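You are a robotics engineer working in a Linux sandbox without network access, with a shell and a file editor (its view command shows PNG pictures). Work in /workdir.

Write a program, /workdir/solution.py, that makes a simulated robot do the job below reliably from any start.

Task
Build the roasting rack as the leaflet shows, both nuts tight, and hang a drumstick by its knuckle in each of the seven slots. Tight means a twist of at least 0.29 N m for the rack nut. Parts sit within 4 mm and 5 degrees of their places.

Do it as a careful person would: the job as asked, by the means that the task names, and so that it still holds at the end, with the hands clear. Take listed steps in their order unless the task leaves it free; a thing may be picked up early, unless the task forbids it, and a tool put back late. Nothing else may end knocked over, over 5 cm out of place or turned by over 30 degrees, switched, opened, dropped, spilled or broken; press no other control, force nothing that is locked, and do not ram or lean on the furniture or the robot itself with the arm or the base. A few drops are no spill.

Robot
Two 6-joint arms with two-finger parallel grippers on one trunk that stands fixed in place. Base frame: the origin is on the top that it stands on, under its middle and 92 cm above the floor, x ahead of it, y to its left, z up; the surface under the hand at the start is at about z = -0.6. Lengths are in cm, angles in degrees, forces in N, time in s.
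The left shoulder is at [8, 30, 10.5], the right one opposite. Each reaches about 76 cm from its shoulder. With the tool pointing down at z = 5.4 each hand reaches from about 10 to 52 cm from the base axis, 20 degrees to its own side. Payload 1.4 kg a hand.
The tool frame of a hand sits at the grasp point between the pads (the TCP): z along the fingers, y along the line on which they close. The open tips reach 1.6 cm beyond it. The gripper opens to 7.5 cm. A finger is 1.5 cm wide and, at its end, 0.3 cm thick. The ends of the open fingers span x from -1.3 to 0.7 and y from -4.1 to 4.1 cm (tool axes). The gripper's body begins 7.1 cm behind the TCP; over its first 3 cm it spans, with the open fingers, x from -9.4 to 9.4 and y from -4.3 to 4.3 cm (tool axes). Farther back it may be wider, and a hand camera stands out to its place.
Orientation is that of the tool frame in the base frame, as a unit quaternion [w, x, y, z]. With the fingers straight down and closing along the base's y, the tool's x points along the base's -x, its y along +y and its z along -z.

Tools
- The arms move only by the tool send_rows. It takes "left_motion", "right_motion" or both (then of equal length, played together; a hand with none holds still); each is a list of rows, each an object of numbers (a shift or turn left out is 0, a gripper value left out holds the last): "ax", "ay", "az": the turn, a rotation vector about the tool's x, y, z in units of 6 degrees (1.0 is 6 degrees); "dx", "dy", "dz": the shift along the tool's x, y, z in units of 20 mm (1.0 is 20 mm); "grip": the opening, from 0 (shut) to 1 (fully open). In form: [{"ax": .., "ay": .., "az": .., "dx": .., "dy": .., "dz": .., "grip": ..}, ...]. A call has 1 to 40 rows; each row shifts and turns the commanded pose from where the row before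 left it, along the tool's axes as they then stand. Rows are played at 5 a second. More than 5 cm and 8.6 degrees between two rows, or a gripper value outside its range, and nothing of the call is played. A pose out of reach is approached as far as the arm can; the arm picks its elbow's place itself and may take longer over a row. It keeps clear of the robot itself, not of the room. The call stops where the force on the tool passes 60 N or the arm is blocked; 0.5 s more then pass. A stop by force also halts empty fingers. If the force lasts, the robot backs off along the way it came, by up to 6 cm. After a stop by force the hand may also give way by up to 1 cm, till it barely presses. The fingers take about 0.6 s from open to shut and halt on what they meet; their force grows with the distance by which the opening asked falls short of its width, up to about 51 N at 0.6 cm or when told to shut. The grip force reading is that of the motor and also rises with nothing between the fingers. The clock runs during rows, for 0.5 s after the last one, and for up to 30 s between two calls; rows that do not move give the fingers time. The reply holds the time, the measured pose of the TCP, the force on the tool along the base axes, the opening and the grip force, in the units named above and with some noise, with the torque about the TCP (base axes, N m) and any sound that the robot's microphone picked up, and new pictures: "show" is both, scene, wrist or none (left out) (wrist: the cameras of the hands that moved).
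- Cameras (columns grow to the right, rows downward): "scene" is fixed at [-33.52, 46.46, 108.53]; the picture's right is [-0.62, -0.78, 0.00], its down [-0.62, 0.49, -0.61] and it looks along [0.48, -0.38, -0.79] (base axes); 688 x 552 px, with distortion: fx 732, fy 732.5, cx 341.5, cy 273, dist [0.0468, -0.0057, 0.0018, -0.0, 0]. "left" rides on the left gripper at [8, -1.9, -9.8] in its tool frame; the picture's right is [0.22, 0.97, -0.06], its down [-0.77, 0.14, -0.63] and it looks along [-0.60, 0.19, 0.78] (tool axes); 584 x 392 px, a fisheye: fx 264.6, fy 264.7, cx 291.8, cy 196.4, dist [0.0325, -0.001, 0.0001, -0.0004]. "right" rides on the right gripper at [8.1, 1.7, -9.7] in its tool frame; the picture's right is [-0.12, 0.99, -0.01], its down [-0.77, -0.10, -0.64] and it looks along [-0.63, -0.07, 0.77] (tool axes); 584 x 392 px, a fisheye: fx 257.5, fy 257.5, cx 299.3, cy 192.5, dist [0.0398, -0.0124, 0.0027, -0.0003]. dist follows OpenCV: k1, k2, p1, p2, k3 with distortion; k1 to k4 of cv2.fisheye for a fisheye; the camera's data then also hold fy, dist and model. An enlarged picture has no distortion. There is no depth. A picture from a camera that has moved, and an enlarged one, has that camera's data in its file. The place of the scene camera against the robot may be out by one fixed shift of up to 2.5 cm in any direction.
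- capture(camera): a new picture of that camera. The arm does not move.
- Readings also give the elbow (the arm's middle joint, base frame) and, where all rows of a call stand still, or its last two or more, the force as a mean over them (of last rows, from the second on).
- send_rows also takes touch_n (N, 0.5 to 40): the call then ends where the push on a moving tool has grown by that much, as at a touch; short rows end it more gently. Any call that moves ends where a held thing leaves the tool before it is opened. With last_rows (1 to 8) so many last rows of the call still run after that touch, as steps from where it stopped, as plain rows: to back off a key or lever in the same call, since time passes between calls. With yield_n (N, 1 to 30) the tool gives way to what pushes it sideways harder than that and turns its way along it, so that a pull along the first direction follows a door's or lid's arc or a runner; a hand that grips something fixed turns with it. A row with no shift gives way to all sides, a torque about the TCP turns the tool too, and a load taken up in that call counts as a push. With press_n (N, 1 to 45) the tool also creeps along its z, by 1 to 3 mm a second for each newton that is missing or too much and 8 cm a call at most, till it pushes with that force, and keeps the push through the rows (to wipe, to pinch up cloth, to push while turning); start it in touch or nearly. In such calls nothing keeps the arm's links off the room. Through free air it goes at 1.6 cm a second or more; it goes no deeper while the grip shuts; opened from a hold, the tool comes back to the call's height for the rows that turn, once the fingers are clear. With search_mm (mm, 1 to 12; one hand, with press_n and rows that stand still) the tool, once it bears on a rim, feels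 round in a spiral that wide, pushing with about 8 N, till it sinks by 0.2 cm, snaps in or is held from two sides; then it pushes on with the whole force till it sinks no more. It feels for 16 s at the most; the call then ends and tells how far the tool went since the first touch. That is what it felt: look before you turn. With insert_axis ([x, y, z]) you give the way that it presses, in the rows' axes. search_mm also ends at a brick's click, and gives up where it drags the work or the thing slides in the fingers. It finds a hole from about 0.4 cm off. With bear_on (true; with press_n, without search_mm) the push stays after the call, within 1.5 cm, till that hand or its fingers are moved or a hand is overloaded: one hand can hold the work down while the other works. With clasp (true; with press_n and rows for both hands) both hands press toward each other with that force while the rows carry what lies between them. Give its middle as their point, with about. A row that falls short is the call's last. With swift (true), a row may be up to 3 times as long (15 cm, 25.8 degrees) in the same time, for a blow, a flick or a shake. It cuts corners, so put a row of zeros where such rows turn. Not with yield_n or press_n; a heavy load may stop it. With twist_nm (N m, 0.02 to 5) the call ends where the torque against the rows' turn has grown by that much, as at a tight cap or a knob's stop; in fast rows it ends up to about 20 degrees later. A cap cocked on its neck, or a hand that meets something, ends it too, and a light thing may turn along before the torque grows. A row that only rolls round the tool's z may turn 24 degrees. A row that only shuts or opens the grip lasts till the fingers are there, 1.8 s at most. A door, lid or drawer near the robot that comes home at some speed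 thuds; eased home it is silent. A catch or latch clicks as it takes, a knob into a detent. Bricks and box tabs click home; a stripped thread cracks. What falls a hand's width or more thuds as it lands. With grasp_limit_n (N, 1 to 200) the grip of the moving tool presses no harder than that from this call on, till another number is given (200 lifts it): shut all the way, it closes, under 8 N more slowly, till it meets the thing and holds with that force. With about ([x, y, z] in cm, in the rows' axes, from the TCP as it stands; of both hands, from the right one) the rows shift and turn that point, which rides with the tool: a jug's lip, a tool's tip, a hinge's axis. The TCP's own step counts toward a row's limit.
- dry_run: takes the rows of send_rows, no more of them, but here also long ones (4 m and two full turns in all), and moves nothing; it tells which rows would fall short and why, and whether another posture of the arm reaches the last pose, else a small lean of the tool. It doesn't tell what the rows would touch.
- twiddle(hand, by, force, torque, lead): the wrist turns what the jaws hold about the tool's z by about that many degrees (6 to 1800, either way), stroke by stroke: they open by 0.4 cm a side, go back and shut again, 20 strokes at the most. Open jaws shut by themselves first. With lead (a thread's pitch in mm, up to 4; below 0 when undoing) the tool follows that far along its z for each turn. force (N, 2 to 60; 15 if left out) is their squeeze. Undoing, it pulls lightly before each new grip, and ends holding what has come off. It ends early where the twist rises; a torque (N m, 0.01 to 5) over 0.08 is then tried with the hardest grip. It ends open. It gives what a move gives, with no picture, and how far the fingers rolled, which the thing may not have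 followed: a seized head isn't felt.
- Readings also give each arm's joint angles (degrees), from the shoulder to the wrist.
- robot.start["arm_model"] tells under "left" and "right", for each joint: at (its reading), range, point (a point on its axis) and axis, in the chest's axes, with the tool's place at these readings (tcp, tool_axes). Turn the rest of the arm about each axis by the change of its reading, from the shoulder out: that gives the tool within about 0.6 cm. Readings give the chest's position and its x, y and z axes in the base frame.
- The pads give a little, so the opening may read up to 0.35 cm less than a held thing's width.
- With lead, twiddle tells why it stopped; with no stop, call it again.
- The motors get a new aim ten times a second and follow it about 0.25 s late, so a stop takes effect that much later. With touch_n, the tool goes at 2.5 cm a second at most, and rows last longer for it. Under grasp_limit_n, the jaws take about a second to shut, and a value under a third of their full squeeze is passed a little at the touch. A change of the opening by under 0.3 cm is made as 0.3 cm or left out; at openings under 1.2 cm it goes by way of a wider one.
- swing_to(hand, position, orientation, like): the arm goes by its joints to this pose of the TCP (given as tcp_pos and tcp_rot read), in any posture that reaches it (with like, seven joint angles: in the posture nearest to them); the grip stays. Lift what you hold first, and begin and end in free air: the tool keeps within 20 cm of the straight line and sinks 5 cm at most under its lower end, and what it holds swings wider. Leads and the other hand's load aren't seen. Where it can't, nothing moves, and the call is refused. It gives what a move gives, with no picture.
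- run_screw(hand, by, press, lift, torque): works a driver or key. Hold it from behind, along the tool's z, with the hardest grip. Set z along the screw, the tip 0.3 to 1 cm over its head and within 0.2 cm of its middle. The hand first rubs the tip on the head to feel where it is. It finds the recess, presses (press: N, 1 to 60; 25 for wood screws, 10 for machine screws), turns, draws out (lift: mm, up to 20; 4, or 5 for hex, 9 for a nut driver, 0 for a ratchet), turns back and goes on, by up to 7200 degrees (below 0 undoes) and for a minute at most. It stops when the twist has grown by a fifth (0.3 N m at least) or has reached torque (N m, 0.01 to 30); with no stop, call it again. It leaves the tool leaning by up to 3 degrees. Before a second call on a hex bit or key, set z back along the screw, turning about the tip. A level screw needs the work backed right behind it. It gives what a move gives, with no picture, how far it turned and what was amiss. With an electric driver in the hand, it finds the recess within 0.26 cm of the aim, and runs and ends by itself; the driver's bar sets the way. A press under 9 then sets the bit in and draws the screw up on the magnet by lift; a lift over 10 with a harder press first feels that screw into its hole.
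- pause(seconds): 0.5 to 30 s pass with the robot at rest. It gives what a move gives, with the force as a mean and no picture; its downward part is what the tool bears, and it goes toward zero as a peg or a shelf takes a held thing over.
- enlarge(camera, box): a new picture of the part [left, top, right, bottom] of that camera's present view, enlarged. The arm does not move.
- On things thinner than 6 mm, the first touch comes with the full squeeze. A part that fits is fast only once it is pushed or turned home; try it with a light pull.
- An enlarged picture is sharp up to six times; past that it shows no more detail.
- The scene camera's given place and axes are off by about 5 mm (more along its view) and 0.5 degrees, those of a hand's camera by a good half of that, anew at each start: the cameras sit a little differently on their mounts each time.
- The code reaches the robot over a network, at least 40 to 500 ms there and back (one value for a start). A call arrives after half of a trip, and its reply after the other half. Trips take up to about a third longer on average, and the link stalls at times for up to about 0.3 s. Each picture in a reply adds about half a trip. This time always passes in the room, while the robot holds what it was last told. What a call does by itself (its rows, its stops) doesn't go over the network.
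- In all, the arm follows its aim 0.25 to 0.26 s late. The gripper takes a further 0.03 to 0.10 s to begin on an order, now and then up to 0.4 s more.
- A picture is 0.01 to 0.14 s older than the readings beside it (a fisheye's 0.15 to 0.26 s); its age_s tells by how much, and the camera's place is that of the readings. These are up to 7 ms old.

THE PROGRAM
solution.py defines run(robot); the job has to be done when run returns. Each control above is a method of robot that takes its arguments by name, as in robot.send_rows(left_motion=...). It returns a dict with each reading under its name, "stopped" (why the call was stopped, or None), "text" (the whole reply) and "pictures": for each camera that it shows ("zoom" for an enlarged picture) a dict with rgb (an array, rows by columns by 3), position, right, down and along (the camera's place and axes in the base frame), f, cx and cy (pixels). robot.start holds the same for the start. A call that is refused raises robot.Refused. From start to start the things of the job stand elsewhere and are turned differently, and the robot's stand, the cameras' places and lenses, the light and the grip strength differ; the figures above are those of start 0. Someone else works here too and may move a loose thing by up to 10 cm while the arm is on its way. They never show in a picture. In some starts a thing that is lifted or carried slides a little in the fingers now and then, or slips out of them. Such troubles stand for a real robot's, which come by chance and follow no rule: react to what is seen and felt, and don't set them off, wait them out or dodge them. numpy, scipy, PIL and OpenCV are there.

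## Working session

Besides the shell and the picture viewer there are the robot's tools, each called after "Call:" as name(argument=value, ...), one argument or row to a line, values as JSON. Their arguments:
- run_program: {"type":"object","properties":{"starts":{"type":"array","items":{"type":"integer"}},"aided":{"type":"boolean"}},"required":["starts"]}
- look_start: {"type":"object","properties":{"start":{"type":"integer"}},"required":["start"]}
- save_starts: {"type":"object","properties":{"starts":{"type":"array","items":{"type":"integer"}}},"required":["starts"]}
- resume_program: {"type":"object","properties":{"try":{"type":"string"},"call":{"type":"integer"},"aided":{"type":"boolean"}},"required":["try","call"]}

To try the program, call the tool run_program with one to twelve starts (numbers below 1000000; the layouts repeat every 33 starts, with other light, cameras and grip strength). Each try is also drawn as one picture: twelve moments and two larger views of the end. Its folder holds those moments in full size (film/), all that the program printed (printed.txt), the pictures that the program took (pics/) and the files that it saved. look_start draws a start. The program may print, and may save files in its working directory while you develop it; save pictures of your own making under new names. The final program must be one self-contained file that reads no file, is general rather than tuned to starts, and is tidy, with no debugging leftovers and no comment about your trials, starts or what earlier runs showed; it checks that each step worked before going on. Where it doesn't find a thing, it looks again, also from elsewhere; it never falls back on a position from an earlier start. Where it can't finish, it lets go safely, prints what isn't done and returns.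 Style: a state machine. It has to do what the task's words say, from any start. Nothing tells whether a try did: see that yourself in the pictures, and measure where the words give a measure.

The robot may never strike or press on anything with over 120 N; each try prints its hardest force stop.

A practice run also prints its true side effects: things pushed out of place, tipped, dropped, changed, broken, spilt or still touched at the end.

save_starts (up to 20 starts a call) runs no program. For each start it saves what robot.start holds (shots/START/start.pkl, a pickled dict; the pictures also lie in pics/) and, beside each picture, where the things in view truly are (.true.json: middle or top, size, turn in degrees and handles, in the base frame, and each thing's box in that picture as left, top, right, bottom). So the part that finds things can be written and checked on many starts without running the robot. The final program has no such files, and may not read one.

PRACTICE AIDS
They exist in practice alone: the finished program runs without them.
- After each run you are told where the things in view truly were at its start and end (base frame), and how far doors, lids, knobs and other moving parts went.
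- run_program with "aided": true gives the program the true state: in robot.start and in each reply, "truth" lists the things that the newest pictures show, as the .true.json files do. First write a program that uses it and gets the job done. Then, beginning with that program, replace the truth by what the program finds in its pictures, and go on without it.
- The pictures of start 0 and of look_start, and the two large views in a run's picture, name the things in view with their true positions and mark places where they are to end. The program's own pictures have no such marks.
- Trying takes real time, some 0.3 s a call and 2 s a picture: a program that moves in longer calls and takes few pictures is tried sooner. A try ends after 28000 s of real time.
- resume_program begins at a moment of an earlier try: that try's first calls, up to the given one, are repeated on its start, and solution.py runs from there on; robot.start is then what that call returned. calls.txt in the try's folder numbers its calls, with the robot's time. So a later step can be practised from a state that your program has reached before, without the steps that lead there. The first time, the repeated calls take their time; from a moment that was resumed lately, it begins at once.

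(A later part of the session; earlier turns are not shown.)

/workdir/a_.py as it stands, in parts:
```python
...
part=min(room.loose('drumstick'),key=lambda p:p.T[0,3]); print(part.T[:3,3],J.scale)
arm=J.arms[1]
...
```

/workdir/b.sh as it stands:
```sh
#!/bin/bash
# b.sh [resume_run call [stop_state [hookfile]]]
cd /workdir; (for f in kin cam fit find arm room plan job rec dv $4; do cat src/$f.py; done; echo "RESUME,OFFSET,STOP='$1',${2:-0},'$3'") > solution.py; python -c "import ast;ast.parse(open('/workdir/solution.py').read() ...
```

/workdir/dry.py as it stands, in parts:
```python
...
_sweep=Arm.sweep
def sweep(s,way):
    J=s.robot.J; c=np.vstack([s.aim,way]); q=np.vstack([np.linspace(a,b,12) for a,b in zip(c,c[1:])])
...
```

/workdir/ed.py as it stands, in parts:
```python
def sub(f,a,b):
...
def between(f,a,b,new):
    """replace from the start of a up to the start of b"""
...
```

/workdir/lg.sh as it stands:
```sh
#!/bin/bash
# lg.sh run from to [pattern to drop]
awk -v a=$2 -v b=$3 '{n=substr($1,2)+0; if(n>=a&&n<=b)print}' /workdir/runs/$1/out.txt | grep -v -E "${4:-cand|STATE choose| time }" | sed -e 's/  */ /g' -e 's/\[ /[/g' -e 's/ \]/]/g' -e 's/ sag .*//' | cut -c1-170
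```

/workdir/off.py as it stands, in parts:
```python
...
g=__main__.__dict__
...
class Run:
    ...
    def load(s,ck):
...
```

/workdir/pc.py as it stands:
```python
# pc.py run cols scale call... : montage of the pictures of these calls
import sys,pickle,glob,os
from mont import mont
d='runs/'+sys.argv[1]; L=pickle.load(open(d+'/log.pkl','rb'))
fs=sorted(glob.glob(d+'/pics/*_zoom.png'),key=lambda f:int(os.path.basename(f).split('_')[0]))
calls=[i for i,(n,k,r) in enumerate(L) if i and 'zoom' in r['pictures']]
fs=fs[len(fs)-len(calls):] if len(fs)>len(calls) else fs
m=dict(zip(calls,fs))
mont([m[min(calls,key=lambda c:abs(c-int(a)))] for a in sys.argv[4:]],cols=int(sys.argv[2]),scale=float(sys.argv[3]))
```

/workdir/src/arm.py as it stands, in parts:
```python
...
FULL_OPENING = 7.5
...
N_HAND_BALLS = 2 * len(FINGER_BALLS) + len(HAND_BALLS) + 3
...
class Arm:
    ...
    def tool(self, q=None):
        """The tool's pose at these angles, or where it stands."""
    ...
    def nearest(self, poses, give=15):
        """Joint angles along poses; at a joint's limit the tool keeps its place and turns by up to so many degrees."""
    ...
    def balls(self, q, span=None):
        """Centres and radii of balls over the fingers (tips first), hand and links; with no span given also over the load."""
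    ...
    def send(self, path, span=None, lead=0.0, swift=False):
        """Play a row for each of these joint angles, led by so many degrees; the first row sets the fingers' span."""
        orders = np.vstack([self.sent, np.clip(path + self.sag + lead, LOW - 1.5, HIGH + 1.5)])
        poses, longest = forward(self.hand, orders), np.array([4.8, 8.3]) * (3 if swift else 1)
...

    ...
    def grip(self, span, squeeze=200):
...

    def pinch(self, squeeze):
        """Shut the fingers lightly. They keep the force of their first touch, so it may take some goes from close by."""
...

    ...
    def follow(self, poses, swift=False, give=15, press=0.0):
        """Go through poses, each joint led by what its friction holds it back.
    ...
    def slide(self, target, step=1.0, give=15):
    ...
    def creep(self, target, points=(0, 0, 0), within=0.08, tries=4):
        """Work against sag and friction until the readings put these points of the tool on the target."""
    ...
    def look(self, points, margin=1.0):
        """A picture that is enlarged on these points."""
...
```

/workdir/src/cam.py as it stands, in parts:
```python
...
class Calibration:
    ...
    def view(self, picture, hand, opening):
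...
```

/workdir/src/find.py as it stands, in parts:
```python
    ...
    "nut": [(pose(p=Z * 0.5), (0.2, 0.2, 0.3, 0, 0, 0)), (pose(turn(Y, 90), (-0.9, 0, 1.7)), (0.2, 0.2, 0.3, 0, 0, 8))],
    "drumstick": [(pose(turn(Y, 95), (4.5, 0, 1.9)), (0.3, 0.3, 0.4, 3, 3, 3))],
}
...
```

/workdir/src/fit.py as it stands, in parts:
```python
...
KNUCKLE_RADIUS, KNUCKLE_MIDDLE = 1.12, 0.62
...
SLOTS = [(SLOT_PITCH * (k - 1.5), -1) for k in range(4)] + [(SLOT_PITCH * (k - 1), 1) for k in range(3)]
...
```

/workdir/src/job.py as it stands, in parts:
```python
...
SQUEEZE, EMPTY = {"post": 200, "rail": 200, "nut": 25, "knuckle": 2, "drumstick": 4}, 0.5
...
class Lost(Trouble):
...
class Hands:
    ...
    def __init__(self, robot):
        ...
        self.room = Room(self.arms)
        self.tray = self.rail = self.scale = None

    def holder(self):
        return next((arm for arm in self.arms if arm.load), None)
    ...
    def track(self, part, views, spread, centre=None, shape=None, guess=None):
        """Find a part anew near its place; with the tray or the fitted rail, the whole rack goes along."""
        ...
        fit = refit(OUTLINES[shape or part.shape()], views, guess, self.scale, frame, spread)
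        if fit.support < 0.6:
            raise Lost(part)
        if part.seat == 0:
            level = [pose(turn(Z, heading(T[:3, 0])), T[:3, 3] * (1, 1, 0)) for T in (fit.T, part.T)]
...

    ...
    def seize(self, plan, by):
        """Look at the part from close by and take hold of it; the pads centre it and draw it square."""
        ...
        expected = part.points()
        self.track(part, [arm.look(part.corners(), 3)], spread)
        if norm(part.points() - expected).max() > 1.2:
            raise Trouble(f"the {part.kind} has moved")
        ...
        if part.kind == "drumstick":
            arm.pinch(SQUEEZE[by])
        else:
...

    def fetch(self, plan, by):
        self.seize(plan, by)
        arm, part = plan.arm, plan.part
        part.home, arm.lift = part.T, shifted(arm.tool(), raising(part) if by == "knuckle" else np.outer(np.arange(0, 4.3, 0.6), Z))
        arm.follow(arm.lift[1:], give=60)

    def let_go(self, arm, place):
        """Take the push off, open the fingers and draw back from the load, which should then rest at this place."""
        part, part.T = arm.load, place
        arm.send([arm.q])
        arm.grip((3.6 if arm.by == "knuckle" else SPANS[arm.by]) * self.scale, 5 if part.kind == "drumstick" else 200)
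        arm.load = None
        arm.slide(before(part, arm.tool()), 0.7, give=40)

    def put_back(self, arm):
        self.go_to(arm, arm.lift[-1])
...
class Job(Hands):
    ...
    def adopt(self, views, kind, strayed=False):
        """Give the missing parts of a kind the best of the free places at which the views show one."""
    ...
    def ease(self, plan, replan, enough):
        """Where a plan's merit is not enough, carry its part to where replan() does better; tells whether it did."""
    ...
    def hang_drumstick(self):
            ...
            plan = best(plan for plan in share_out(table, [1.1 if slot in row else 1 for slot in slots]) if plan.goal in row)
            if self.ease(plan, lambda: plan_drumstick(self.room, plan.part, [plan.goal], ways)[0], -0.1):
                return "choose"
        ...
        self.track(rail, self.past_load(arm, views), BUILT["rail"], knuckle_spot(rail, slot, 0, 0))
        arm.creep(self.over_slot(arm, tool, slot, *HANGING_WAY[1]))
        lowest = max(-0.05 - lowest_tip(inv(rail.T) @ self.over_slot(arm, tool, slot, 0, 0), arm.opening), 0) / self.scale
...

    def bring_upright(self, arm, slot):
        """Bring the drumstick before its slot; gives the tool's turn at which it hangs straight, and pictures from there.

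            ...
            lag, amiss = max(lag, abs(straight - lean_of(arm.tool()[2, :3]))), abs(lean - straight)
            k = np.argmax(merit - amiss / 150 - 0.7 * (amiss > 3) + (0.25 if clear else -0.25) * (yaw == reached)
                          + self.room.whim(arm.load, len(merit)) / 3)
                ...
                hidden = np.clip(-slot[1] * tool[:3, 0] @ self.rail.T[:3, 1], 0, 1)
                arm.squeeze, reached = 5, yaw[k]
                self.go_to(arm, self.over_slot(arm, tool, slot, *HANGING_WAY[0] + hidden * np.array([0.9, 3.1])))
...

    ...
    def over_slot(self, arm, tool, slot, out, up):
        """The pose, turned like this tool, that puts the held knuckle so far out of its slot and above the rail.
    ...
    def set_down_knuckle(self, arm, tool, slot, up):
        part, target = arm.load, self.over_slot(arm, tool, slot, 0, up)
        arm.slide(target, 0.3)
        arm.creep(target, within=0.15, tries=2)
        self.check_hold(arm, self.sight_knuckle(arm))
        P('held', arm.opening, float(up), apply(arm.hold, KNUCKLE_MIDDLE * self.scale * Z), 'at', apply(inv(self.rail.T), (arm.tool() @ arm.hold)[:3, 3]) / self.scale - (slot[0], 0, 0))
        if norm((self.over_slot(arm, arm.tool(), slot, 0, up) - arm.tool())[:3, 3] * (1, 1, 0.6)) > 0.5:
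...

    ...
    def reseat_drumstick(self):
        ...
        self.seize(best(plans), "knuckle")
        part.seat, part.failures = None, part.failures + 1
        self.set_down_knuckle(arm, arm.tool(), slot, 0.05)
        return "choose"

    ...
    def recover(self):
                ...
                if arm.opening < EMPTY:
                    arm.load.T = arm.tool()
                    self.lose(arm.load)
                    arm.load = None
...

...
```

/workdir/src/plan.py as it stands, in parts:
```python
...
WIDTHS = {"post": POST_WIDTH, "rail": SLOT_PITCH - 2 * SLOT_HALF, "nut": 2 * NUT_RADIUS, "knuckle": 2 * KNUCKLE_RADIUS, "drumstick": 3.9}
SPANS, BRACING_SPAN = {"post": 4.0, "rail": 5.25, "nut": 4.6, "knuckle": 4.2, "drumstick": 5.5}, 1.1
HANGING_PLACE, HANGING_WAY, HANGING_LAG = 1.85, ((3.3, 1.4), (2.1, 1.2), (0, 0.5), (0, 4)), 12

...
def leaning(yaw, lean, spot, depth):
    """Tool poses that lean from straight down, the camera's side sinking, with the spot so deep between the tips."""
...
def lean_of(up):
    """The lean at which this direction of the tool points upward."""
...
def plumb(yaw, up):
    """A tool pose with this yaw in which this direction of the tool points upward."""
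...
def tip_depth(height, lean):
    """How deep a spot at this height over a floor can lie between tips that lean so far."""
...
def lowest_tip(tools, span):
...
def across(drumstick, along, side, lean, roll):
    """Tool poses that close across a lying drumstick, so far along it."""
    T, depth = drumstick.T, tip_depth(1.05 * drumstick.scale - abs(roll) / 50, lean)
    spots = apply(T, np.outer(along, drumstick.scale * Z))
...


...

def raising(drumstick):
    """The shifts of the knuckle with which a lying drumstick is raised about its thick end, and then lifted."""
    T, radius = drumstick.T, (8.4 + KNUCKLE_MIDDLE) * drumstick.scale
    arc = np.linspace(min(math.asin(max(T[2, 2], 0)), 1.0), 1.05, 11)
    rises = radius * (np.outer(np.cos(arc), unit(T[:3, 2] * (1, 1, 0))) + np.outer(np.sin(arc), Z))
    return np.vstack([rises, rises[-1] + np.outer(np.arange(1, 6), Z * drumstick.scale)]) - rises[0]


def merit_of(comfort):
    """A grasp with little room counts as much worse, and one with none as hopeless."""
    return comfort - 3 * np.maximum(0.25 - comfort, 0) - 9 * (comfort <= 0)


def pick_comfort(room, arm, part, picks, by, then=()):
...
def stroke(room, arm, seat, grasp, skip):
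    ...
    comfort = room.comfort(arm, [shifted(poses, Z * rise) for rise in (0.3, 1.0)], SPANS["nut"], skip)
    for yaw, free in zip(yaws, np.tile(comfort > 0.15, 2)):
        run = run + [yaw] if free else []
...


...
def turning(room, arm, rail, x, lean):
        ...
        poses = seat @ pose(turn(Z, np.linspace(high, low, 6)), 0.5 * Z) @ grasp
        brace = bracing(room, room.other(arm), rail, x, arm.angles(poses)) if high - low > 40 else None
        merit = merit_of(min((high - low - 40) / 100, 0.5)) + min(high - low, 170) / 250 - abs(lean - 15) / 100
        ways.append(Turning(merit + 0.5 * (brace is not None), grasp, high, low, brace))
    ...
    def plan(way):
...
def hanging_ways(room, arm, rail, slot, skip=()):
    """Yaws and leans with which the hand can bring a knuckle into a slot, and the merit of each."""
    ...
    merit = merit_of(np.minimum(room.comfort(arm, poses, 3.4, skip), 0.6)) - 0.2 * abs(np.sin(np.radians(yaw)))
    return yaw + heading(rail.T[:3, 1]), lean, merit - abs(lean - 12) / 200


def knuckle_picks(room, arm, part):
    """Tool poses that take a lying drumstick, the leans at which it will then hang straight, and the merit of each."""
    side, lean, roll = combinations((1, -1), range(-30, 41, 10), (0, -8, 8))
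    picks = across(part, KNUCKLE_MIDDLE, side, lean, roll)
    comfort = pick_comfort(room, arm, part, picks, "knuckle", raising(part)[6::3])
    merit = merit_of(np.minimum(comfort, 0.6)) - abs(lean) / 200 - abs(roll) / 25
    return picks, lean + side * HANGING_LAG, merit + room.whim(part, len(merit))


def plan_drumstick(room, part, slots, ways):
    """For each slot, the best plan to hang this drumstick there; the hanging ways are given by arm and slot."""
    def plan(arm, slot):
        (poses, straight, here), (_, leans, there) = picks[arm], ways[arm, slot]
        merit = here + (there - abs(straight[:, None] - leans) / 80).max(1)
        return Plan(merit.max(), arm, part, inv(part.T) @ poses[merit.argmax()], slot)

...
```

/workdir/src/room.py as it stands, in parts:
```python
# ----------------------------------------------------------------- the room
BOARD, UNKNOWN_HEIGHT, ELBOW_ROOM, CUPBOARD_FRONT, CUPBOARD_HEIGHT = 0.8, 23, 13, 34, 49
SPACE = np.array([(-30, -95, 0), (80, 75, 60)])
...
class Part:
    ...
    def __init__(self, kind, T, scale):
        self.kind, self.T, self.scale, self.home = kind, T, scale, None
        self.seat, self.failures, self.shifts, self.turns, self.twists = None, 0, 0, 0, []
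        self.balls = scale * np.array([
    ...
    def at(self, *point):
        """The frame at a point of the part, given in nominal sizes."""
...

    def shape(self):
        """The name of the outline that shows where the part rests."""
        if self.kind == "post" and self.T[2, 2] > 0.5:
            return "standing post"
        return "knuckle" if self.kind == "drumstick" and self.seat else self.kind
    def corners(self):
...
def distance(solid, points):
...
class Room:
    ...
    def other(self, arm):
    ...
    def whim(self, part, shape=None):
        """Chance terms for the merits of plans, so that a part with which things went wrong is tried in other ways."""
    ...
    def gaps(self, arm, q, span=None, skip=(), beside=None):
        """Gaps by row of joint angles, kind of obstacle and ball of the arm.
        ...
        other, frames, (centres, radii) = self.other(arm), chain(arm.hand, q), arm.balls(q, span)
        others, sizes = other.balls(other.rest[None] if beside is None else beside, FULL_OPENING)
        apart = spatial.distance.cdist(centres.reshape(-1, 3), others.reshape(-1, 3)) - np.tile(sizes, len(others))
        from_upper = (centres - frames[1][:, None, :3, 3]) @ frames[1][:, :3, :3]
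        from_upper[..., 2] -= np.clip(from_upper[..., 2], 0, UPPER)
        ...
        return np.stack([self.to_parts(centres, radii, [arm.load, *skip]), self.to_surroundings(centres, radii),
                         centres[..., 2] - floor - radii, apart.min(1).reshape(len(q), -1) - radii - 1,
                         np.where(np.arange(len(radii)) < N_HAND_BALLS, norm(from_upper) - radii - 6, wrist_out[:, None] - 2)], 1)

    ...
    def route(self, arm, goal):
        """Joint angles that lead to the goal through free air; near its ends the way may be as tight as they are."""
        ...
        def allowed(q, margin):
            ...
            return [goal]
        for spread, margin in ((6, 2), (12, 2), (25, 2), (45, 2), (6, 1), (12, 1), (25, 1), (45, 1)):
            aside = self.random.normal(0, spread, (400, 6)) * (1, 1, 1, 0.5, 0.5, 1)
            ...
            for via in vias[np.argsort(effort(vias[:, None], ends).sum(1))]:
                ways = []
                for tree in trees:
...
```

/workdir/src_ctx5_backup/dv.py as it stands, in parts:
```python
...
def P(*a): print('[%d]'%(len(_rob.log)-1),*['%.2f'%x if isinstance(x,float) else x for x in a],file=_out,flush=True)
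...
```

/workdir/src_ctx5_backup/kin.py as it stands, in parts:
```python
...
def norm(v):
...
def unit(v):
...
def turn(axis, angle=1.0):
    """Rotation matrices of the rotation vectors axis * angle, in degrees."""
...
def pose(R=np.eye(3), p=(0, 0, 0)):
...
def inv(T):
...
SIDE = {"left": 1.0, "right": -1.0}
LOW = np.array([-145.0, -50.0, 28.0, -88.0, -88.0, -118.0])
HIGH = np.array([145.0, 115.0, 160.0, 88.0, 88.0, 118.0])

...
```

```bash
cd /workdir && cp -r src src_ctx7_backup && cat ed.py && sed -n 1,40p src/kin.py && cat > /tmp/e.py <<'E'
from ed import *
# joint limits
sub('kin','LOW = np.array([-145.0, -50.0, 28.0, -88.0, -88.0, -118.0])','LOW = np.array([-145.0, -50.0, 28.0, -87.5, -87.5, -117.5])')
sub('kin','HIGH = np.array([145.0, 115.0, 160.0, 88.0, 88.0, 118.0])','HIGH = np.array([145.0, 115.0, 160.0, 87.5, 87.5, 117.5])')
sub('arm','LOW - 1.5, HIGH + 1.5','LOW - 0.4, HIGH + 0.4')
between('arm','    def pinch(','    def sweep(','''    def pinch(self, width, squeeze):
        """Shut the fingers lightly. They keep the force of their first touch, so it may take some goes from close by."""
        for gap in (0, *(0.38, 0.35, 0.41) * 3):
            if gap:
                self.grip(self.opening + gap, 1)
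            for limit in (1, 2, 4):
                self.grip(0, limit)
                if self.opening < width + 0.25:
                    break
            if self.grip_force < squeeze + 1.4:
                break
        self.squeeze = squeeze

''')
# room
sub('room','''        others, sizes = other.balls(other.rest[None] if beside is None else beside, FULL_OPENING)
        apart = spatial.distance.cdist(centres.reshape(-1, 3), others.reshape(-1, 3)) - np.tile(sizes, len(others))
''','''        beside = other.rest[None] if beside is None else beside
        others, sizes = other.balls(beside, FULL_OPENING)
        apart = spatial.distance.cdist(centres.reshape(-1, 3), others.reshape(-1, 3)) - np.tile(sizes, len(others))
        wrists = spatial.distance.cdist(frames[4][:, :3, 3], chain(other.hand, beside)[4][:, :3, 3]).min(1, keepdims=True)
''')
sub('room','''                         centres[..., 2] - floor - radii, apart.min(1).reshape(len(q), -1) - radii - 1,
                         np.where(np.arange(len(radii)) < N_HAND_BALLS, norm(from_upper) - radii - 6, wrist_out[:, None] - 2)], 1)''',
'''                         centres[..., 2] - floor - radii, apart.min(1).reshape(len(q), -1) - radii - 1, wrists - WRISTS_APART + 0 * radii,
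                         np.where(np.arange(len(radii)) < N_HAND_BALLS, norm(from_upper) - radii - 5.6, wrist_out[:, None] - 2)], 1)''')
sub('room','BOARD, UNKNOWN_HEIGHT, ELBOW_ROOM, CUPBOARD_FRONT, CUPBOARD_HEIGHT = 0.8, 23, 13, 34, 49','BOARD, UNKNOWN_HEIGHT, ELBOW_ROOM, WRISTS_APART, CUPBOARD_FRONT, CUPBOARD_HEIGHT = 0.8, 23, 13, 19.5, 34, 49')
between('room','        for spread, margin in ((6, 2)','                ways = []','''        for margin, spread in zip(*combinations((2, 1, 1, 0.6, 0.6), (6, 12, 25, 45))):
            aside = self.random.normal(0, spread, (600, 6)) * (1, 1, 1, 0.5, 0.5, 1) * (self.random.random((600, 6)) < 0.6)
            aside[:, 3] -= aside[:, 1] + aside[:, 2]
            twigs = [self.random.choice([way[-1] for way in tree], 200) for tree in trees]
            vias = np.clip(self.random.permutation(np.vstack([np.linspace(*ends, 200), *twigs])) + aside, LOW + 1, HIGH - 1)
            vias = vias[allowed(vias, margin + 0.3)][:80]
            for via in vias[np.argsort(effort(vias[:, None], ends).sum(1))]:
''')
# plan
sub('plan','comfort > 0.15','comfort > 0.08')
sub('plan','merit_of(min((high - low - 40) / 100, 0.5))','merit_of(min((high - low - 20) / 140, 0.5))')
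sub('plan','if high - low > 40 else None','if high - low > 20 else None')
sub('plan','tip_depth(1.05 * drumstick.scale - abs(roll) / 50, lean)','tip_depth(0.95 * drumstick.scale - abs(roll) / 70, lean)')
between('plan','def raising(','def merit_of','''def raising(drumstick):
    """The shifts of the knuckle that raise a lying drumstick about its thick end; close to an arm's foot, they lead straight up."""
    T, radius = drumstick.T, (8.4 + KNUCKLE_MIDDLE) * drumstick.scale
    arc = np.linspace(math.asin(np.clip(T[2, 2], 0, 0.93)), math.asin(0.93), 12)
    roomy = min(norm(T[:2, 3] - foot(hand)[:2]) for hand in SIDE) > 15
    rises = radius * (np.outer(np.cos(arc), unit(T[:3, 2] * (1, 1, 0)) * roomy) + np.outer(np.sin(arc), Z))
    return rises - rises[0]


''')
between('plan','def knuckle_picks(','def plan_drumstick','''def knuckle_picks(room, arm, part):
    """Tool poses that take a loose drumstick, the leans at which it will then hang straight, and the merit of each."""
    if part.upright():
        yaw, lean, side, roll = combinations(range(0, 360, 30), range(-10, 41, 10), [0], [0])
        picks = leaning(yaw, lean, part.at(0, 0, KNUCKLE_MIDDLE)[:3, 3], 0.9)
    else:
        side, lean, roll = combinations((1, -1), range(-30, 41, 10), (0, -8, 8, -16, 16))
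        picks = across(part, KNUCKLE_MIDDLE, side, lean, roll)
    rises = raising(part)
    comfort = pick_comfort(room, arm, part, picks, "knuckle", [*rises[5::3], rises[-1] + 4 * Z])
    merit = merit_of(np.minimum(comfort, 0.6)) - abs(lean) / 200 - abs(roll) / 25
    return picks, lean + side * HANGING_LAG, merit + room.whim(part, len(merit))


''')
sub('plan','HANGING_PLACE, HANGING_WAY, HANGING_LAG = 1.85, ((3.3, 1.4), (2.1, 1.2), (0, 0.5), (0, 4)), 12','HANGING_PLACE, HANGING_WAY, HANGING_LAG = 1.85, ((3.3, 1.4), (2.1, 1.2), (0, 0.7), (0, 4)), 15')
sub('plan','SPANS, BRACING_SPAN = {"post": 4.0, "rail": 5.25, "nut": 4.6, "knuckle": 4.2, "drumstick": 5.5}, 1.1','SPANS, BRACING_SPAN, HANGING_SPAN = {"post": 4.0, "rail": 5.25, "nut": 4.6, "knuckle": 4.2, "drumstick": 5.5}, 1.1, 3.6')
sub('plan','merit - abs(lean - 12) / 200','merit - abs(lean - 12) / 200 + np.minimum(lean, 0) / 80')
sub('room','''    def shape(self):
        """The name of the outline that shows where the part rests."""
        if self.kind == "post" and self.T[2, 2] > 0.5:
''','''    def upright(self):
        return self.T[2, 2] > 0.7

    def shape(self):
        """The name of the outline that shows where the part rests."""
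        if self.kind == "post" and self.upright():
''')
sub('find','''(0.3, 0.3, 0.4, 3, 3, 3))],''','''(0.3, 0.3, 0.4, 3, 3, 3)), (pose(turn(Y, 78), (4.5, 0, 3.7)), (0.4, 0.4, 0.5, 5, 5, 3)),
                  (pose(p=Z * 10.6), (0.4, 0.4, 0.5, 1, 1, 0))],''')
# job
sub('job','arm.pinch(SQUEEZE[by])','arm.pinch(WIDTHS[by] * self.scale, SQUEEZE[by])')
sub('job','''        self.track(part, [arm.look(part.corners(), 3)], spread)
''','''        view = arm.look(part.corners(), 3)
        self.track(part, [view], np.maximum(spread, (0, 0, 2 * view.doubt, 0, 0, 0)))
''')
between('job','    def fetch(','    def let_go','''    def fetch(self, plan, by):
        """Take a part and lift it; a drumstick is first raised in a light pinch, in which its knuckle can turn."""
        self.seize(plan, by)
        arm, plan.part.home = plan.arm, plan.part.T
        rises = raising(plan.part) if by == "knuckle" else np.zeros((1, 3))
        arm.lift = shifted(arm.tool(), np.vstack([rises, rises[-1] + np.outer(np.arange(1, 8), 0.6 * Z)]))
        if by == "knuckle":
            arm.follow(arm.lift[1:-7], give=60)
            arm.grip(0, SQUEEZE[by] if self.grippy and not self.slips else self.firm_pinch())
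        arm.follow(arm.lift[-7:], give=60)

    def firm_pinch(self):
        return min(4.5 + self.slips, 8)

''')
sub('job','''        self.tray = self.rail = self.scale = None
''','''        self.tray = self.rail = self.scale = None
        self.grippy, self.slips = False, 0
''')
sub('job','(3.6 if arm.by == "knuckle" else SPANS[arm.by])','(HANGING_SPAN if arm.by == "knuckle" else SPANS[arm.by])')
between('job','''        arm.creep(self.over_slot(arm, tool, slot, *HANGING_WAY[1]))''','''    def bring_upright''','''        # Fingertips that brush the rail shake the hanging drumsticks out of their slots, so they stay above it.
        up = max(0.35 - lowest_tip(inv(rail.T) @ self.over_slot(arm, tool, slot, 0, 0), HANGING_SPAN), 0.3) / self.scale
        arm.creep(self.over_slot(arm, tool, slot, HANGING_WAY[1][0], up + 0.2))
        arm.slide(self.over_slot(arm, tool, slot, 0, up + 0.2), 0.4)
        self.set_down_knuckle(arm, tool, slot, up)
        return "choose"

''')
sub('job','''        arm.slide(target, 0.3)
        arm.creep(target, within=0.15, tries=2)
''','''        P('slid', (arm.tool() - target)[:3, 3])
        arm.creep(target, within=0.12, tries=3)
''')
sub('job',"P('held', arm.opening, float(up),","P('held', arm.opening, float(up), 'tip', float(lowest_tip(inv(self.rail.T) @ arm.tool(), arm.opening)),")
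sub('job','''        part.seat, part.failures = None, part.failures + 1
        self.set_down_knuckle(arm, arm.tool(), slot, 0.05)
''','''        part.seat, part.failures, tool = None, part.failures + 1, arm.tool()
        arm.follow([shifted(tool, 0.5 * Z), *line(shifted(tool, 0.5 * Z), self.over_slot(arm, tool, slot, 0, 0.5), 0.3)])
        self.set_down_knuckle(arm, tool, slot, 0.4)
''')
sub('job','''            k = np.argmax(merit - amiss / 150''','''            self.grippy |= clear and lag > 15
            k = np.argmax(merit - amiss / 150''')
sub('job','arm.squeeze, reached = 5, yaw[k]','arm.squeeze, reached = self.firm_pinch(), yaw[k]')
sub('job','''                    arm.load.T = arm.tool()
''','''                    arm.load.T, self.slips = arm.tool(), self.slips + (arm.by == "knuckle")
''')
E
python /tmp/e.py; ./b.sh; cat off.py; grep -n "doubt" src/cam.py src/fit.py
```

```text
def sub(f,a,b):
    f='/workdir/src/'+f+'.py'; s=open(f).read(); assert s.count(a)==1,(f,s.count(a),a); open(f,'w').write(s.replace(a,b))
def between(f,a,b,new):
    """replace from the start of a up to the start of b"""
    f='/workdir/src/'+f+'.py'; s=open(f).read(); assert s.count(a)==1,(f,s.count(a),a); i=s.index(a); j=s.index(b,i+1) if b else len(s); open(f,'w').write(s[:i]+new+s[j:])
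import collections
import contextlib
import copy
import math

import cv2
import numpy as np
from scipy import linalg, ndimage, optimize, spatial
from scipy.spatial.transform import Rotation

# ---------------------------------------------------------------- geometry
X, Y, Z = np.eye(3)
DOWN = np.diag([-1.0, 1.0, -1.0])


def norm(v):
    return np.linalg.norm(v, axis=-1)


def unit(v):
    return np.asarray(v, float) / np.maximum(norm(v), 1e-12)[..., None]


def turn(axis, angle=1.0):
    """Rotation matrices of the rotation vectors axis * angle, in degrees."""
    w = np.radians(np.asarray(axis, float) * np.asarray(angle, float)[..., None])
    return Rotation.from_rotvec(w.reshape(-1, 3)).as_matrix().reshape(w.shape + (3,))


def turn_of(R):
    return np.degrees(Rotation.from_matrix(R[..., :3, :3]).as_rotvec())


def pose(R=np.eye(3), p=(0, 0, 0)):
    T = np.zeros(np.broadcast_shapes(R.shape[:-2], np.shape(p)[:-1]) + (4, 4))
    T[..., :3, :3], T[..., :3, 3], T[..., 3, 3] = R[..., :3, :3], p, 1
    return T


def inv(T):
# offline replay helper: R=Run('022_start0',ck); R.view(call) ; code namespace g
import os,pickle,glob,numpy as np,cv2
from PIL import Image
from mont import mont
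import __main__
np.set_printoptions(precision=2,suppress=True,linewidth=200)
g=__main__.__dict__
exec(''.join(open('/workdir/src/%s.py'%x).read() for x in 'kin cam fit find arm room plan job'.split()),g)
g['P']=lambda *a:print(*['%.2f'%x if isinstance(x,float) else x for x in a])
class Run:
    def __init__(s,name,ck=None,offset=0):
        s.d=d='/workdir/runs/'+name; s.L=L=pickle.load(open(d+'/log.pkl','rb'))
        fs=sorted(glob.glob(d+'/pics/*_zoom.png'),key=lambda f:int(os.path.basename(f).split('_')[0]))
        s.calls=[i for i,(n,k,r) in enumerate(L) if i and 'zoom' in r['pictures']]
        s.files=dict(zip(s.calls,fs[:len(s.calls)] if not offset else fs[len(fs)-len(s.calls):]))
        s.cks=sorted(int(f.split('_')[-1][:-4]) for f in glob.glob(d+'/ck_*.pkl'))
        if ck is not None: s.load(ck)
    def load(s,ck):
        ck=max([c for c in s.cks if c<=ck] or [s.cks[0]])
        u=pickle.Unpickler(open(s.d+'/ck_%d.pkl'%ck,'rb')); u.persistent_load=lambda i:None if i=='robot' else g['Trouble']() if i=='trouble' else g[i[6:]]
        s.J=u.load(); return s.J
    def view(s,c,play=None):
        n,k,r=s.L[c]; p=dict(r['pictures']['zoom'],rgb=np.array(Image.open(s.files[c]).convert('RGB'))); h=k['camera']
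        op=[x[2][h+'_opening'] for x in s.L[:c] if h+'_opening' in x[2]][-1]
        C=s.J.calibration; v=C.view(p,h,op)
        if play is None and s.L[c-1][0]=='enlarge' and s.L[c-1][1]['camera']==h:
            w=s.view(c-1); C.place(v,w.play); v.doubt=w.doubt
        else: C.locate(v)
        return v
def over(v,outline,T,s,im=None,c=(0,255,0)):
    im=v.rgb.copy() if im is None else im
    for e in g['visible_edges'](g['OUTLINES'][outline] if isinstance(outline,str) else outline,T,s,v)[0]:
        cv2.polylines(im,[np.clip(v.project(g['apply'](T,np.array([e[0]*.75+e[1]*.25,e[0]*.25+e[1]*.75])))*16,-1e6,1e6).astype(np.int32).reshape(-1,1,2)],False,c,1,cv2.LINE_AA,4)
    return im
src/cam.py:64:        self.doubt, self.cache = 0.15, {}
src/cam.py:218:        self.errors, self.doubt = np.tile(ERROR_MEAN, 2), ERROR_DOUBT
src/cam.py:272:        self.marks, self.patterns, self.doubt = marks[shared], patterns[shared], ERROR_DOUBT
src/cam.py:307:        prior = linalg.block_diag(np.linalg.inv(self.doubt), np.diag(PLAY_SPREAD ** -2.0))
src/cam.py:316:        self.doubt = np.linalg.inv(H)[:N_ERRORS, :N_ERRORS]
src/cam.py:318:        view.doubt = 0.03
src/fit.py:167:        spread = np.r_[self.spread, np.repeat([v.doubt if apart else 1e-4 for v in self.views], 2)]
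```

```bash
cd /workdir && cat > /tmp/e.py <<'E'
from ed import *
sub('job','SQUEEZE[by] if self.grippy and not self.slips else self.firm_pinch()','SQUEEZE[by] if self.grippy else self.firm_pinch')
sub('job','''    def firm_pinch(self):
        return min(4.5 + self.slips, 8)

''','')
sub('job','self.grippy, self.slips = False, 0','self.grippy, self.firm_pinch = False, 4.5')
sub('job','clear and lag > 15','clear and lag > 3.3 * self.firm_pinch')
sub('job','self.firm_pinch(), yaw[k]','self.firm_pinch, yaw[k]')
sub('job','''                    arm.load.T, self.slips = arm.tool(), self.slips + (arm.by == "knuckle")
''','''                    if arm.by == "knuckle":
                        self.grippy, self.firm_pinch = False, min(self.firm_pinch + 1.2, 8)
                    arm.load.T = arm.tool()
''')
sub('job','            if self.ease(plan, lambda: plan_drumstick(','            if not plan.part.upright() and self.ease(plan, lambda: plan_drumstick(')
E
python /tmp/e.py; ./b.sh; cat a_.py; grep -h -E "TROUBLE" runs/026_start{58,65,41,42,48,33}/out.txt | cut -c1-140 | head -60
```

```text
from off import *
R=Run('026_start41',1005); J=R.J; room=J.room
print(R.cks[-14:],[(p.kind,p.T[:3,3]) for p in room.missing])
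R.load(940); J=R.J; room=J.room
part=min(room.loose('drumstick'),key=lambda p:p.T[0,3]); print(part.T[:3,3],J.scale)
arm=J.arms[1]
side, lean, roll = combinations((1, -1), range(-30, 41, 10), (0, -8, 8,-16,16))
picks = across(part, KNUCKLE_MIDDLE, side, lean, roll)
for k in range(len(picks)):
    st=[before(part,picks[k],s) for s in (0,1)]+[shifted(picks[k],s) for s in raising(part)[6::3]]
    q=arm.angles(np.array(st))
    if slack(q[0])<0: continue
    G=room.gaps(arm,np.nan_to_num(q),4.2*J.scale,[part])
    print(side[k],lean[k],roll[k],q[0].round(),slack(q).round(),G[0].min(1),G[0].argmin(1),G[1:].min((1,2)))
import matplotlib; matplotlib.use('Agg'); import matplotlib.pyplot as plt
[141] TROUBLE lay_rail the tray is not where it was
[513] TROUBLE fit_nut the arm fell short
[694] TROUBLE fit_nut the arm fell short
[710] TROUBLE fit_nut the arm fell short
[138] TROUBLE lay_rail the tray is not where it was
[424] TROUBLE fit_nut the arm fell short
[709] TROUBLE hang_drumstick the fingers have missed the knuckle
[718] TROUBLE hang_drumstick the fingers have missed the knuckle
[744] TROUBLE hang_drumstick there is no free way
[747] TROUBLE hang_drumstick there is no free way
[764] TROUBLE hang_drumstick the fingers have missed the knuckle
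[782] TROUBLE hang_drumstick there is no free way
[785] TROUBLE hang_drumstick there is no free way
[806] TROUBLE hang_drumstick stopped in row 15 (right hand): the held thing left the tool; the commanded pose is now the measured one
[135] TROUBLE lay_rail the tray is not where it was
[983] TROUBLE hang_drumstick no hand can move the drumstick
[983] TROUBLE hang_drumstick no hand can move the drumstick
[994] TROUBLE hang_drumstick the drumstick is not where it was
[1005] TROUBLE hang_drumstick no hand can move the drumstick
[1005] TROUBLE hang_drumstick no hand can move the drumstick
[1012] TROUBLE hang_drumstick the drumstick is not where it was
[832] TROUBLE hang_drumstick stopped in row 15 (right hand): the held thing left the tool; the commanded pose is now the measured one
[897] TROUBLE hang_drumstick stopped in row 15 (right hand): the held thing left the tool; the commanded pose is now the measured one
[917] TROUBLE hang_drumstick stopped in row 15 (right hand): the held thing left the tool; the commanded pose is now the measured one
[981] TROUBLE hang_drumstick stopped in row 15 (left hand): the held thing left the tool; the commanded pose is now the measured one
[195] TROUBLE lay_rail the rail has moved
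[477] TROUBLE fit_nut the arm fell short
[873] TROUBLE hang_drumstick stopped in row 15 (right hand): the held thing left the tool; the commanded pose is now the measured one
[896] TROUBLE hang_drumstick stopped in row 15 (right hand): the held thing left the tool; the commanded pose is now the measured one
[989] TROUBLE hang_drumstick stopped in row 15 (right hand): the held thing left the tool; the commanded pose is now the measured one
[1020] TROUBLE hang_drumstick stopped in row 6 (right hand): the held thing left the tool; the commanded pose is now the measured one
[217] TROUBLE fit_nut the arm fell short
[228] TROUBLE fit_nut the arm fell short
[245] TROUBLE fit_nut the arm fell short
[257] TROUBLE fit_nut the arm fell short
[281] TROUBLE fit_nut the arm fell short
[299] TROUBLE fit_nut the arm fell short
[311] TROUBLE fit_nut the arm fell short
[327] TROUBLE fit_nut the arm fell short
[339] TROUBLE fit_nut the arm fell short
[350] TROUBLE fit_nut the arm fell short
```

```bash
cd /workdir && ./lg.sh 026_start58 125 175 | cut -c1-200; ./lg.sh 026_start65 130 140 | cut -c1-200;  ./lg.sh 026_start41 128 137 | cut -c1-200; ./lg.sh 026_start65 740 748 | cut -c1-200; cat > a_.py <<'E'
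from off import *
import time
R=Run('026_start65',745); J=R.J; room=J.room; arm=J.holder(); slot=SLOTS[2]
yaw,lean,merit=hanging_ways(room,arm,J.rail,slot); straight=lean_of(arm.hold[:3,2]); amiss=abs(lean-straight)
k=np.argmax(merit-amiss/150-.7*(amiss>3)); tool=plumb(yaw[k],arm.hold[:3,2]); hidden=np.clip(-slot[1]*tool[:3,0]@J.rail.T[:3,1],0,1)
print(yaw[k],lean[k],merit[k])
q=arm.nearest(J.over_slot(arm,tool,slot,*HANGING_WAY[0]+hidden*np.array([.9,3.1]))[None])[0]
print(arm.aim,q,room.gaps(arm,np.array([arm.aim,q])).min(2))
for i in range(5):
    t=time.time()
    try: w=room.route(arm,q); print(len(w),time.time()-t)
    except Trouble as e: print(e,time.time()-t)
E
python a_.py
```

```text
[129] fit12 rail [45.29 -5.76 2.08] d [-0. 0.07 -0.03] [0.06 0.02 0.29] sup 0.88 0.57 179 L
[131] fit13 rail [45.02 -5.99 1.9] d [-0.27 -0.23 -0.17] [-0. 0.77 -0.28] sup 0.94 0.58 140 -
[136] miss [-0.09 -0.03 -0.07] [0.6 -0.4 0.3]
[137] open -0.06 51.90
[141] fit14 rail [20.35 -5.47 16.62] d [-0.06 -0.04 0.01] [0.07 0.79 0.33] sup 0.88 0.54 276 LL
[141] fit15 frame [19.89 -5.32 0.01] d [-0.06 -0.15 0.01] [-0. 0. 0.08] sup 0.53 0.28 383 LL
[141] TROUBLE lay_rail the tray is not where it was
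[141] STATE recover
[143] STATE check
[156] fit16 tray [19.87 -5.24 -0.] d [-0.08 -0.07 -0.] [-0. 0. -0.12] sup 0.69 0.46 258 LLLLLLLL
[156] fit17 standing post [21.74 6.2 0.34] d [0.03 0.15 0.05] [0.02 0.11 0.01] sup 0.62 0.35 419 LLLLL
[156] seen post -12.10 [-12.16 -0. 0.36]
[156] fit18 standing post [18.01 -16.71 0.34] d [0.09 -0.03 0.03] [-0.43 0.14 -0.85] sup 0.84 0.52 350 LLLLL
[156] seen post 12.10 [12.17 0.02 0.36]
[156] STATE lay_rail
[160] fit19 rail [19.8 -4.88 17.26] d [-0.06 -0.03 0.01] [-0.04 0.72 0.26] sup 0.91 0.56 277 LL
[160] fit20 frame [19.85 -5.19 -0.01] d [-0.01 0.05 -0.] [0. -0. -0.03] sup 0.67 0.40 399 LL
[167] fit21 frame [19.87 -5.2 -0.] d [0.02 -0.01 0.] [0. 0. 0.02] sup 0.75 0.43 281 LL
[167] above [-0.05 0.05 0.17 -0.04 0.05 0.29]
[169] below [-0.18 0.13 -0.57 -0.09 0.12 -0.39] [-0.4 0. 0.]
[170] pushed [-0.08 0.04 -1.11 -0.06 0.04 -1.04] [1.6 -2.1 0.9]
[171] home [0.01 0.09 0.03 0.06 0.08 0.03] [1.4 -3.6 3.6]
[133] miss [-0.04 0. -0.01] [-0.6 -0.2 -0.3]
[134] open -0.04 60.10
[138] fit13 rail [23.11 -31.8 18.76] d [-0.01 0.04 0.01] [0.54 1.27 0.29] sup 0.86 0.50 264 LL
[138] fit14 frame [22.59 -32.33 -0.01] d [-0.18 -0.26 -0.01] [-0. -0. 1.27] sup 0.50 0.29 379 LL
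[138] TROUBLE lay_rail the tray is not where it was
[138] STATE recover
[139] STATE check
[130] miss [0.01 0.04 -0.03] [0.5 -1.4 0.8]
[131] open -0.01 55.50
[135] fit13 rail [21.72 -7.74 16.85] d [-0.1 -0.04 -0.13] [0.28 0.82 0.51] sup 0.86 0.51 231 LL
[135] fit14 frame [21.86 -7.28 0.] d [-0.04 -0.01 0.] [0. 0. -0.19] sup 0.43 0.24 440 LL
[135] TROUBLE lay_rail the tray is not where it was
[135] STATE recover
[137] STATE check
[741] open 0.08 2.60
[744] fit108 drumstick [41.29 -57.96 13.68] d [0.04 -0. 0.02] [0. 0.14 0.] sup 0.78 0.45 118 LL
[744] upright 23.38 slant 3.60 tilt 0.12 way 332.62 25 0.07 1.90 [0.11 -0.01 0.72]
[744] TROUBLE hang_drumstick there is no free way
[744] STATE recover
[745] STATE hang_drumstick
[747] fit109 drumstick [41.34 -58.09 13.6] d [0.01 -0. 0.] [-0.02 0.04 0.] sup 0.69 0.42 113 LL
[747] upright 23.49 slant 3.85 tilt 0.11 way 332.62 25 0.03 8.00 [0.06 0. 0.82]
[747] TROUBLE hang_drumstick there is no free way
[747] STATE recover
332.6215615158283 25 0.07568855097503319
[-37.75  38.91  45.08  85.29 -14.58 -47.4 ] [-28.97 -45.52 122.09  83.59   7.54  -0.85] [[ 3.12  4.94  2.93 56.11 70.11 15.84]
 [ 1.38  3.57  4.5  42.7  46.06  0.05]]
5 9.347128629684448
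6 9.68850326538086
5 6.20916748046875
5 13.546177625656128
4 7.5964226722717285
```

```bash
cd /workdir && python mont.py 1 0.7 runs/026_start41/fit014.jpg runs/026_start65/fit014.jpg; ./lg.sh 026_start41 137 175 | grep -E "frame|above|below|home" | cut -c1-160; ./lg.sh 026_start65 139 185 | grep -E "frame|tray|above|below|home" | cut -c1-160
```

```text
[154] fit19 frame [21.87 -7.26 -0.] d [0.01 0.05 -0.] [0. 0. 0.05] sup 0.74 0.41 444 LL
[161] fit20 frame [21.88 -7.3 0.] d [0. -0.04 0.] [0. 0. 0.11] sup 0.78 0.43 404 LL
[161] above [-0.12 -0.17 0.36 -0.05 -0.19 0.34]
[167] fit21 frame [21.87 -7.27 0.] d [-0. 0.03 0.] [0. 0. -0.1] sup 0.78 0.45 405 LL
[167] above [-0.12 -0.03 0.43 -0.09 -0.04 0.38]
[173] fit22 frame [21.87 -7.28 0.] d [-0.01 -0.01 0.] [0. 0. 0.01] sup 0.77 0.44 402 LL
[173] above [-0.2 -0.09 0.31 -0.11 -0.11 0.31]
[175] below [-0.09 0.09 -0.76 -0.11 0.09 -0.55] [0.3 -0.2 -0.6]
[153] fit15 tray [22.54 -32.19 -0.] d [-0.24 -0.12 -0.] [0. -0. 0.8] sup 0.63 0.41 227 LLLLLLLL
[156] fit19 frame [22.56 -32.26 -0.16] d [0.02 -0.07 -0.15] [0. 0. -0.04] sup 0.69 0.40 334 LL
[163] fit20 frame [22.59 -32.26 -0.16] d [0.03 0.01 -0.] [-0. -0. -0.01] sup 0.71 0.43 251 LL
[163] above [0.07 0.07 0.43 0. 0.07 0.48]
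[165] below [-0.32 0.06 -0.6 -0.42 0.07 -0.72] [1.2 -0.9 -1.1]
[167] home [0.36 -0.06 0.06 0.22 -0.05 0.02] [1.2 -0.8 6.4]
```

View /tmp/m.png

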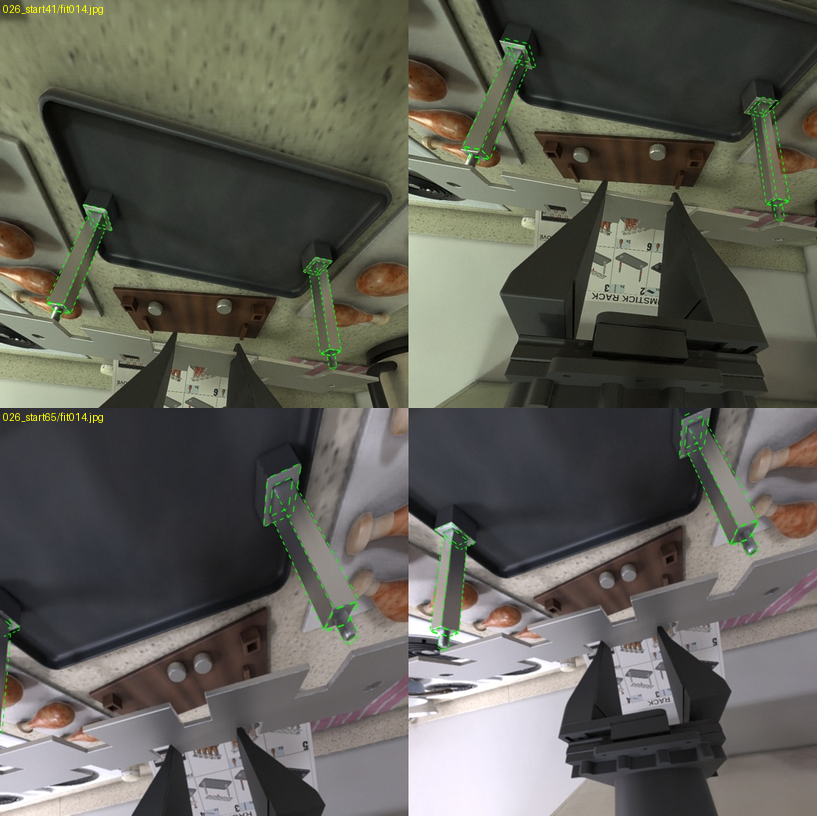

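```bash
cd /workdir && cat > /tmp/e.py <<'E'
from ed import *
sub('job','''        if fit.support < 0.6:
            raise Lost(part)
''','''        if fit.support < max(0.6 - 0.05 * part.unseen, 0.45):
            part.unseen += 1
            raise Lost(part)
''')
sub('room','self.seat, self.failures, self.shifts, self.turns, self.twists = None, 0, 0, 0, []','self.seat, self.failures, self.unseen, self.shifts, self.turns, self.twists = None, 0, 0, 0, 0, []')
E
python /tmp/e.py; ./b.sh; for r in 42 48 45; do echo == $r; grep -E "STATE search|adopt drumstick|TROUBLE" runs/026_start$r/out.txt | tail -n +8 | cut -c1-120; done
```

```text
== 42
[832] TROUBLE hang_drumstick stopped in row 15 (right hand): the held thing left the tool; the commanded pose is now the
[834] STATE search
[845] adopt drumstick [13.95 -2.02  2.46] [-0.39 -0.92 -0.05] 0.51 0.84
[897] TROUBLE hang_drumstick stopped in row 15 (right hand): the held thing left the tool; the commanded pose is now the
[899] STATE search
[905] adopt drumstick [ 28.33 -53.42   1.57] [ 0.44 -0.88 -0.18] 0.49 0.82
[917] TROUBLE hang_drumstick stopped in row 15 (right hand): the held thing left the tool; the commanded pose is now the
[919] STATE search
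[928] adopt drumstick [ 16.16 -25.4    2.08] [ 0.19 -0.98 -0.08] 0.39 0.73
[981] TROUBLE hang_drumstick stopped in row 15 (left hand): the held thing left the tool; the commanded pose is now the 
[983] STATE search
[993] STATE search
[1004] STATE search
[1015] STATE search
[1025] STATE search
[1035] STATE search
[1046] STATE search
== 48
[195] TROUBLE lay_rail the rail has moved
[477] TROUBLE fit_nut the arm fell short
[873] TROUBLE hang_drumstick stopped in row 15 (right hand): the held thing left the tool; the commanded pose is now the
[875] STATE search
[886] adopt drumstick [17.88 22.02  1.42] [-0.24  0.95 -0.19] 0.51 0.86
[896] TROUBLE hang_drumstick stopped in row 15 (right hand): the held thing left the tool; the commanded pose is now the
[898] STATE search
[907] adopt drumstick [ 31.32 -54.36   1.34] [-0.08 -0.97 -0.21] 0.46 0.77
[989] TROUBLE hang_drumstick stopped in row 15 (right hand): the held thing left the tool; the commanded pose is now the
[991] STATE search
[1002] adopt drumstick [33.79 27.79  1.28] [ 0.38  0.92 -0.1 ] 0.46 0.78
[1020] TROUBLE hang_drumstick stopped in row 6 (right hand): the held thing left the tool; the commanded pose is now the
[1022] STATE search
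[1025] STATE search
[1031] STATE search
[1041] STATE search
[1051] STATE search
[1062] STATE search
[1066] STATE search
== 45
[211] TROUBLE fit_nut the arm fell short
[322] TROUBLE fit_nut the arm fell short
[394] TROUBLE fit_nut the arm fell short
[871] TROUBLE hang_drumstick the drumstick does not hang straight
[899] TROUBLE hang_drumstick the drumstick does not hang straight
[909] TROUBLE hang_drumstick the drumstick has moved
[987] STATE search
[998] adopt drumstick [ 5.76 -3.4   2.92] [-0.97  0.23 -0.09] 0.39 0.65
[998] adopt drumstick [7.27 7.14 1.29] [-0.93  0.18 -0.33] 0.35 0.60
[998] STATE search
[1009] STATE search
[1020] adopt drumstick [ 8.7  11.65  1.31] [-0.91  0.23 -0.33] 0.41 0.72
[1056] TROUBLE hang_drumstick the drumstick does not go into its slot
[1087] TROUBLE hang_drumstick the drumstick has moved
[1110] TROUBLE hang_drumstick the drumstick is not where it was
[1111] STATE search
[1118] adopt drumstick [18.22 21.01  1.94] [-0.5  -0.86 -0.1 ] 0.59 0.95
[1155] TROUBLE hang_drumstick no hand can move the drumstick
```

```bash
cd /workdir && cat > t_fall.py <<'E'
from off import *
import time
g['show']=lambda *a:None
for name,a,b in (('026_start42',834,845),('026_start42',899,905),('026_start42',983,993),('026_start42',993,1004),('026_start48',1022,1025),('026_start48',1025,1031),('026_start48',1062,1066),('026_start45',987,998),('026_start45',998,1009)):
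    R=Run(name,a); J=R.J
    views=[R.view(c) for c in R.calls if a<c<=b]
    print('==',name,a,len(views),[p.T[:3,3] for p in J.room.missing]); t=time.time()
    out=[]; g['P']=lambda *x:out.append(x)
    J.adopt(views,'drumstick',True)
    for x in out:
        if x[0]=='adopt' or x[3][2]>.7 and x[5]>.5: print(*['%.2f'%v if isinstance(v,float) else v for v in x])
    print('%.0f s'%(time.time()-t))
E
python t_fall.py
```

```text
== 026_start42 834 6 [array([18.8 , 10.86, 16.39])]
adopt drumstick [13.95 -2.02  2.46] [-0.39 -0.92 -0.05] 0.51 0.84
12 s
== 026_start42 899 4 [array([ 22.64, -40.28,  15.93])]
adopt drumstick [ 28.34 -53.43   1.57] [ 0.44 -0.88 -0.18] 0.49 0.82
12 s
== 026_start42 983 6 [array([25.58, 11.97, 16.02])]
adopt drumstick [ 46.35 -43.88   4.72] [ 0.39 -0.91  0.12] 0.33 0.67
13 s
== 026_start42 993 6 [array([25.58, 11.97, 16.02])]
12 s
== 026_start48 1022 2 [array([ 15.34, -46.57,  20.28])]
cand drumstick [ 15.   -46.32  11.62] [ 0.01 -0.    1.  ] 0.46 0.86 0.46
adopt drumstick [ 15.   -46.32  11.62] [ 0.01 -0.    1.  ] 0.46 0.86
7 s
== 026_start48 1025 4 [array([ 15.34, -46.57,  20.28])]
cand drumstick [ 14.55 -47.32   9.51] [-0.01 -0.02  1.  ] 0.29 0.52 0.29
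11 s
== 026_start48 1062 2 [array([ 15.34, -46.57,  20.28])]
cand drumstick [ 15.54 -46.09  11.9 ] [0.01 0.   1.  ] 0.48 0.82 0.48
cand drumstick [ 15.8  -47.17  11.  ] [ 0.02 -0.02  1.  ] 0.38 0.71 0.38
adopt drumstick [ 15.54 -46.09  11.9 ] [0.01 0.   1.  ] 0.48 0.82
7 s
== 026_start45 987 6 [array([15.68, -6.41, 13.46]), array([18.57,  4.23, 13.41]), array([19.83,  9.66, 13.45])]
adopt drumstick [ 5.76 -3.4   2.92] [-0.97  0.23 -0.09] 0.39 0.65
adopt drumstick [7.27 7.14 1.3 ] [-0.93  0.18 -0.33] 0.34 0.60
12 s
== 026_start45 998 6 [array([19.83,  9.66, 13.45])]
14 s
```

```bash
cd /workdir && python pc.py 026_start42 3 0.7 986 989 993 997 1000 1004; cat dry.sh; (./dry.sh > /tmp/dry.txt 2>&1 &)
```

```text
#!/bin/bash
# dry.sh offset : all 33 layouts
cd /workdir; export OMP_NUM_THREADS=1; o=${1:-0}; (python ${2:-dry.py} $(seq $o $((o+16))) > /tmp/d1.txt 2>&1 &  python ${2:-dry.py} $(seq $((o+17)) $((o+32))) > /tmp/d2.txt 2>&1; wait); cat /tmp/d1.txt /tmp/d2.txt | sed -E -e 's/  */ /g' -e 's/[pnk][LR](0\.[7-9]|[12]\.[0-9]) //g' -e 's/lim 0 //'
```

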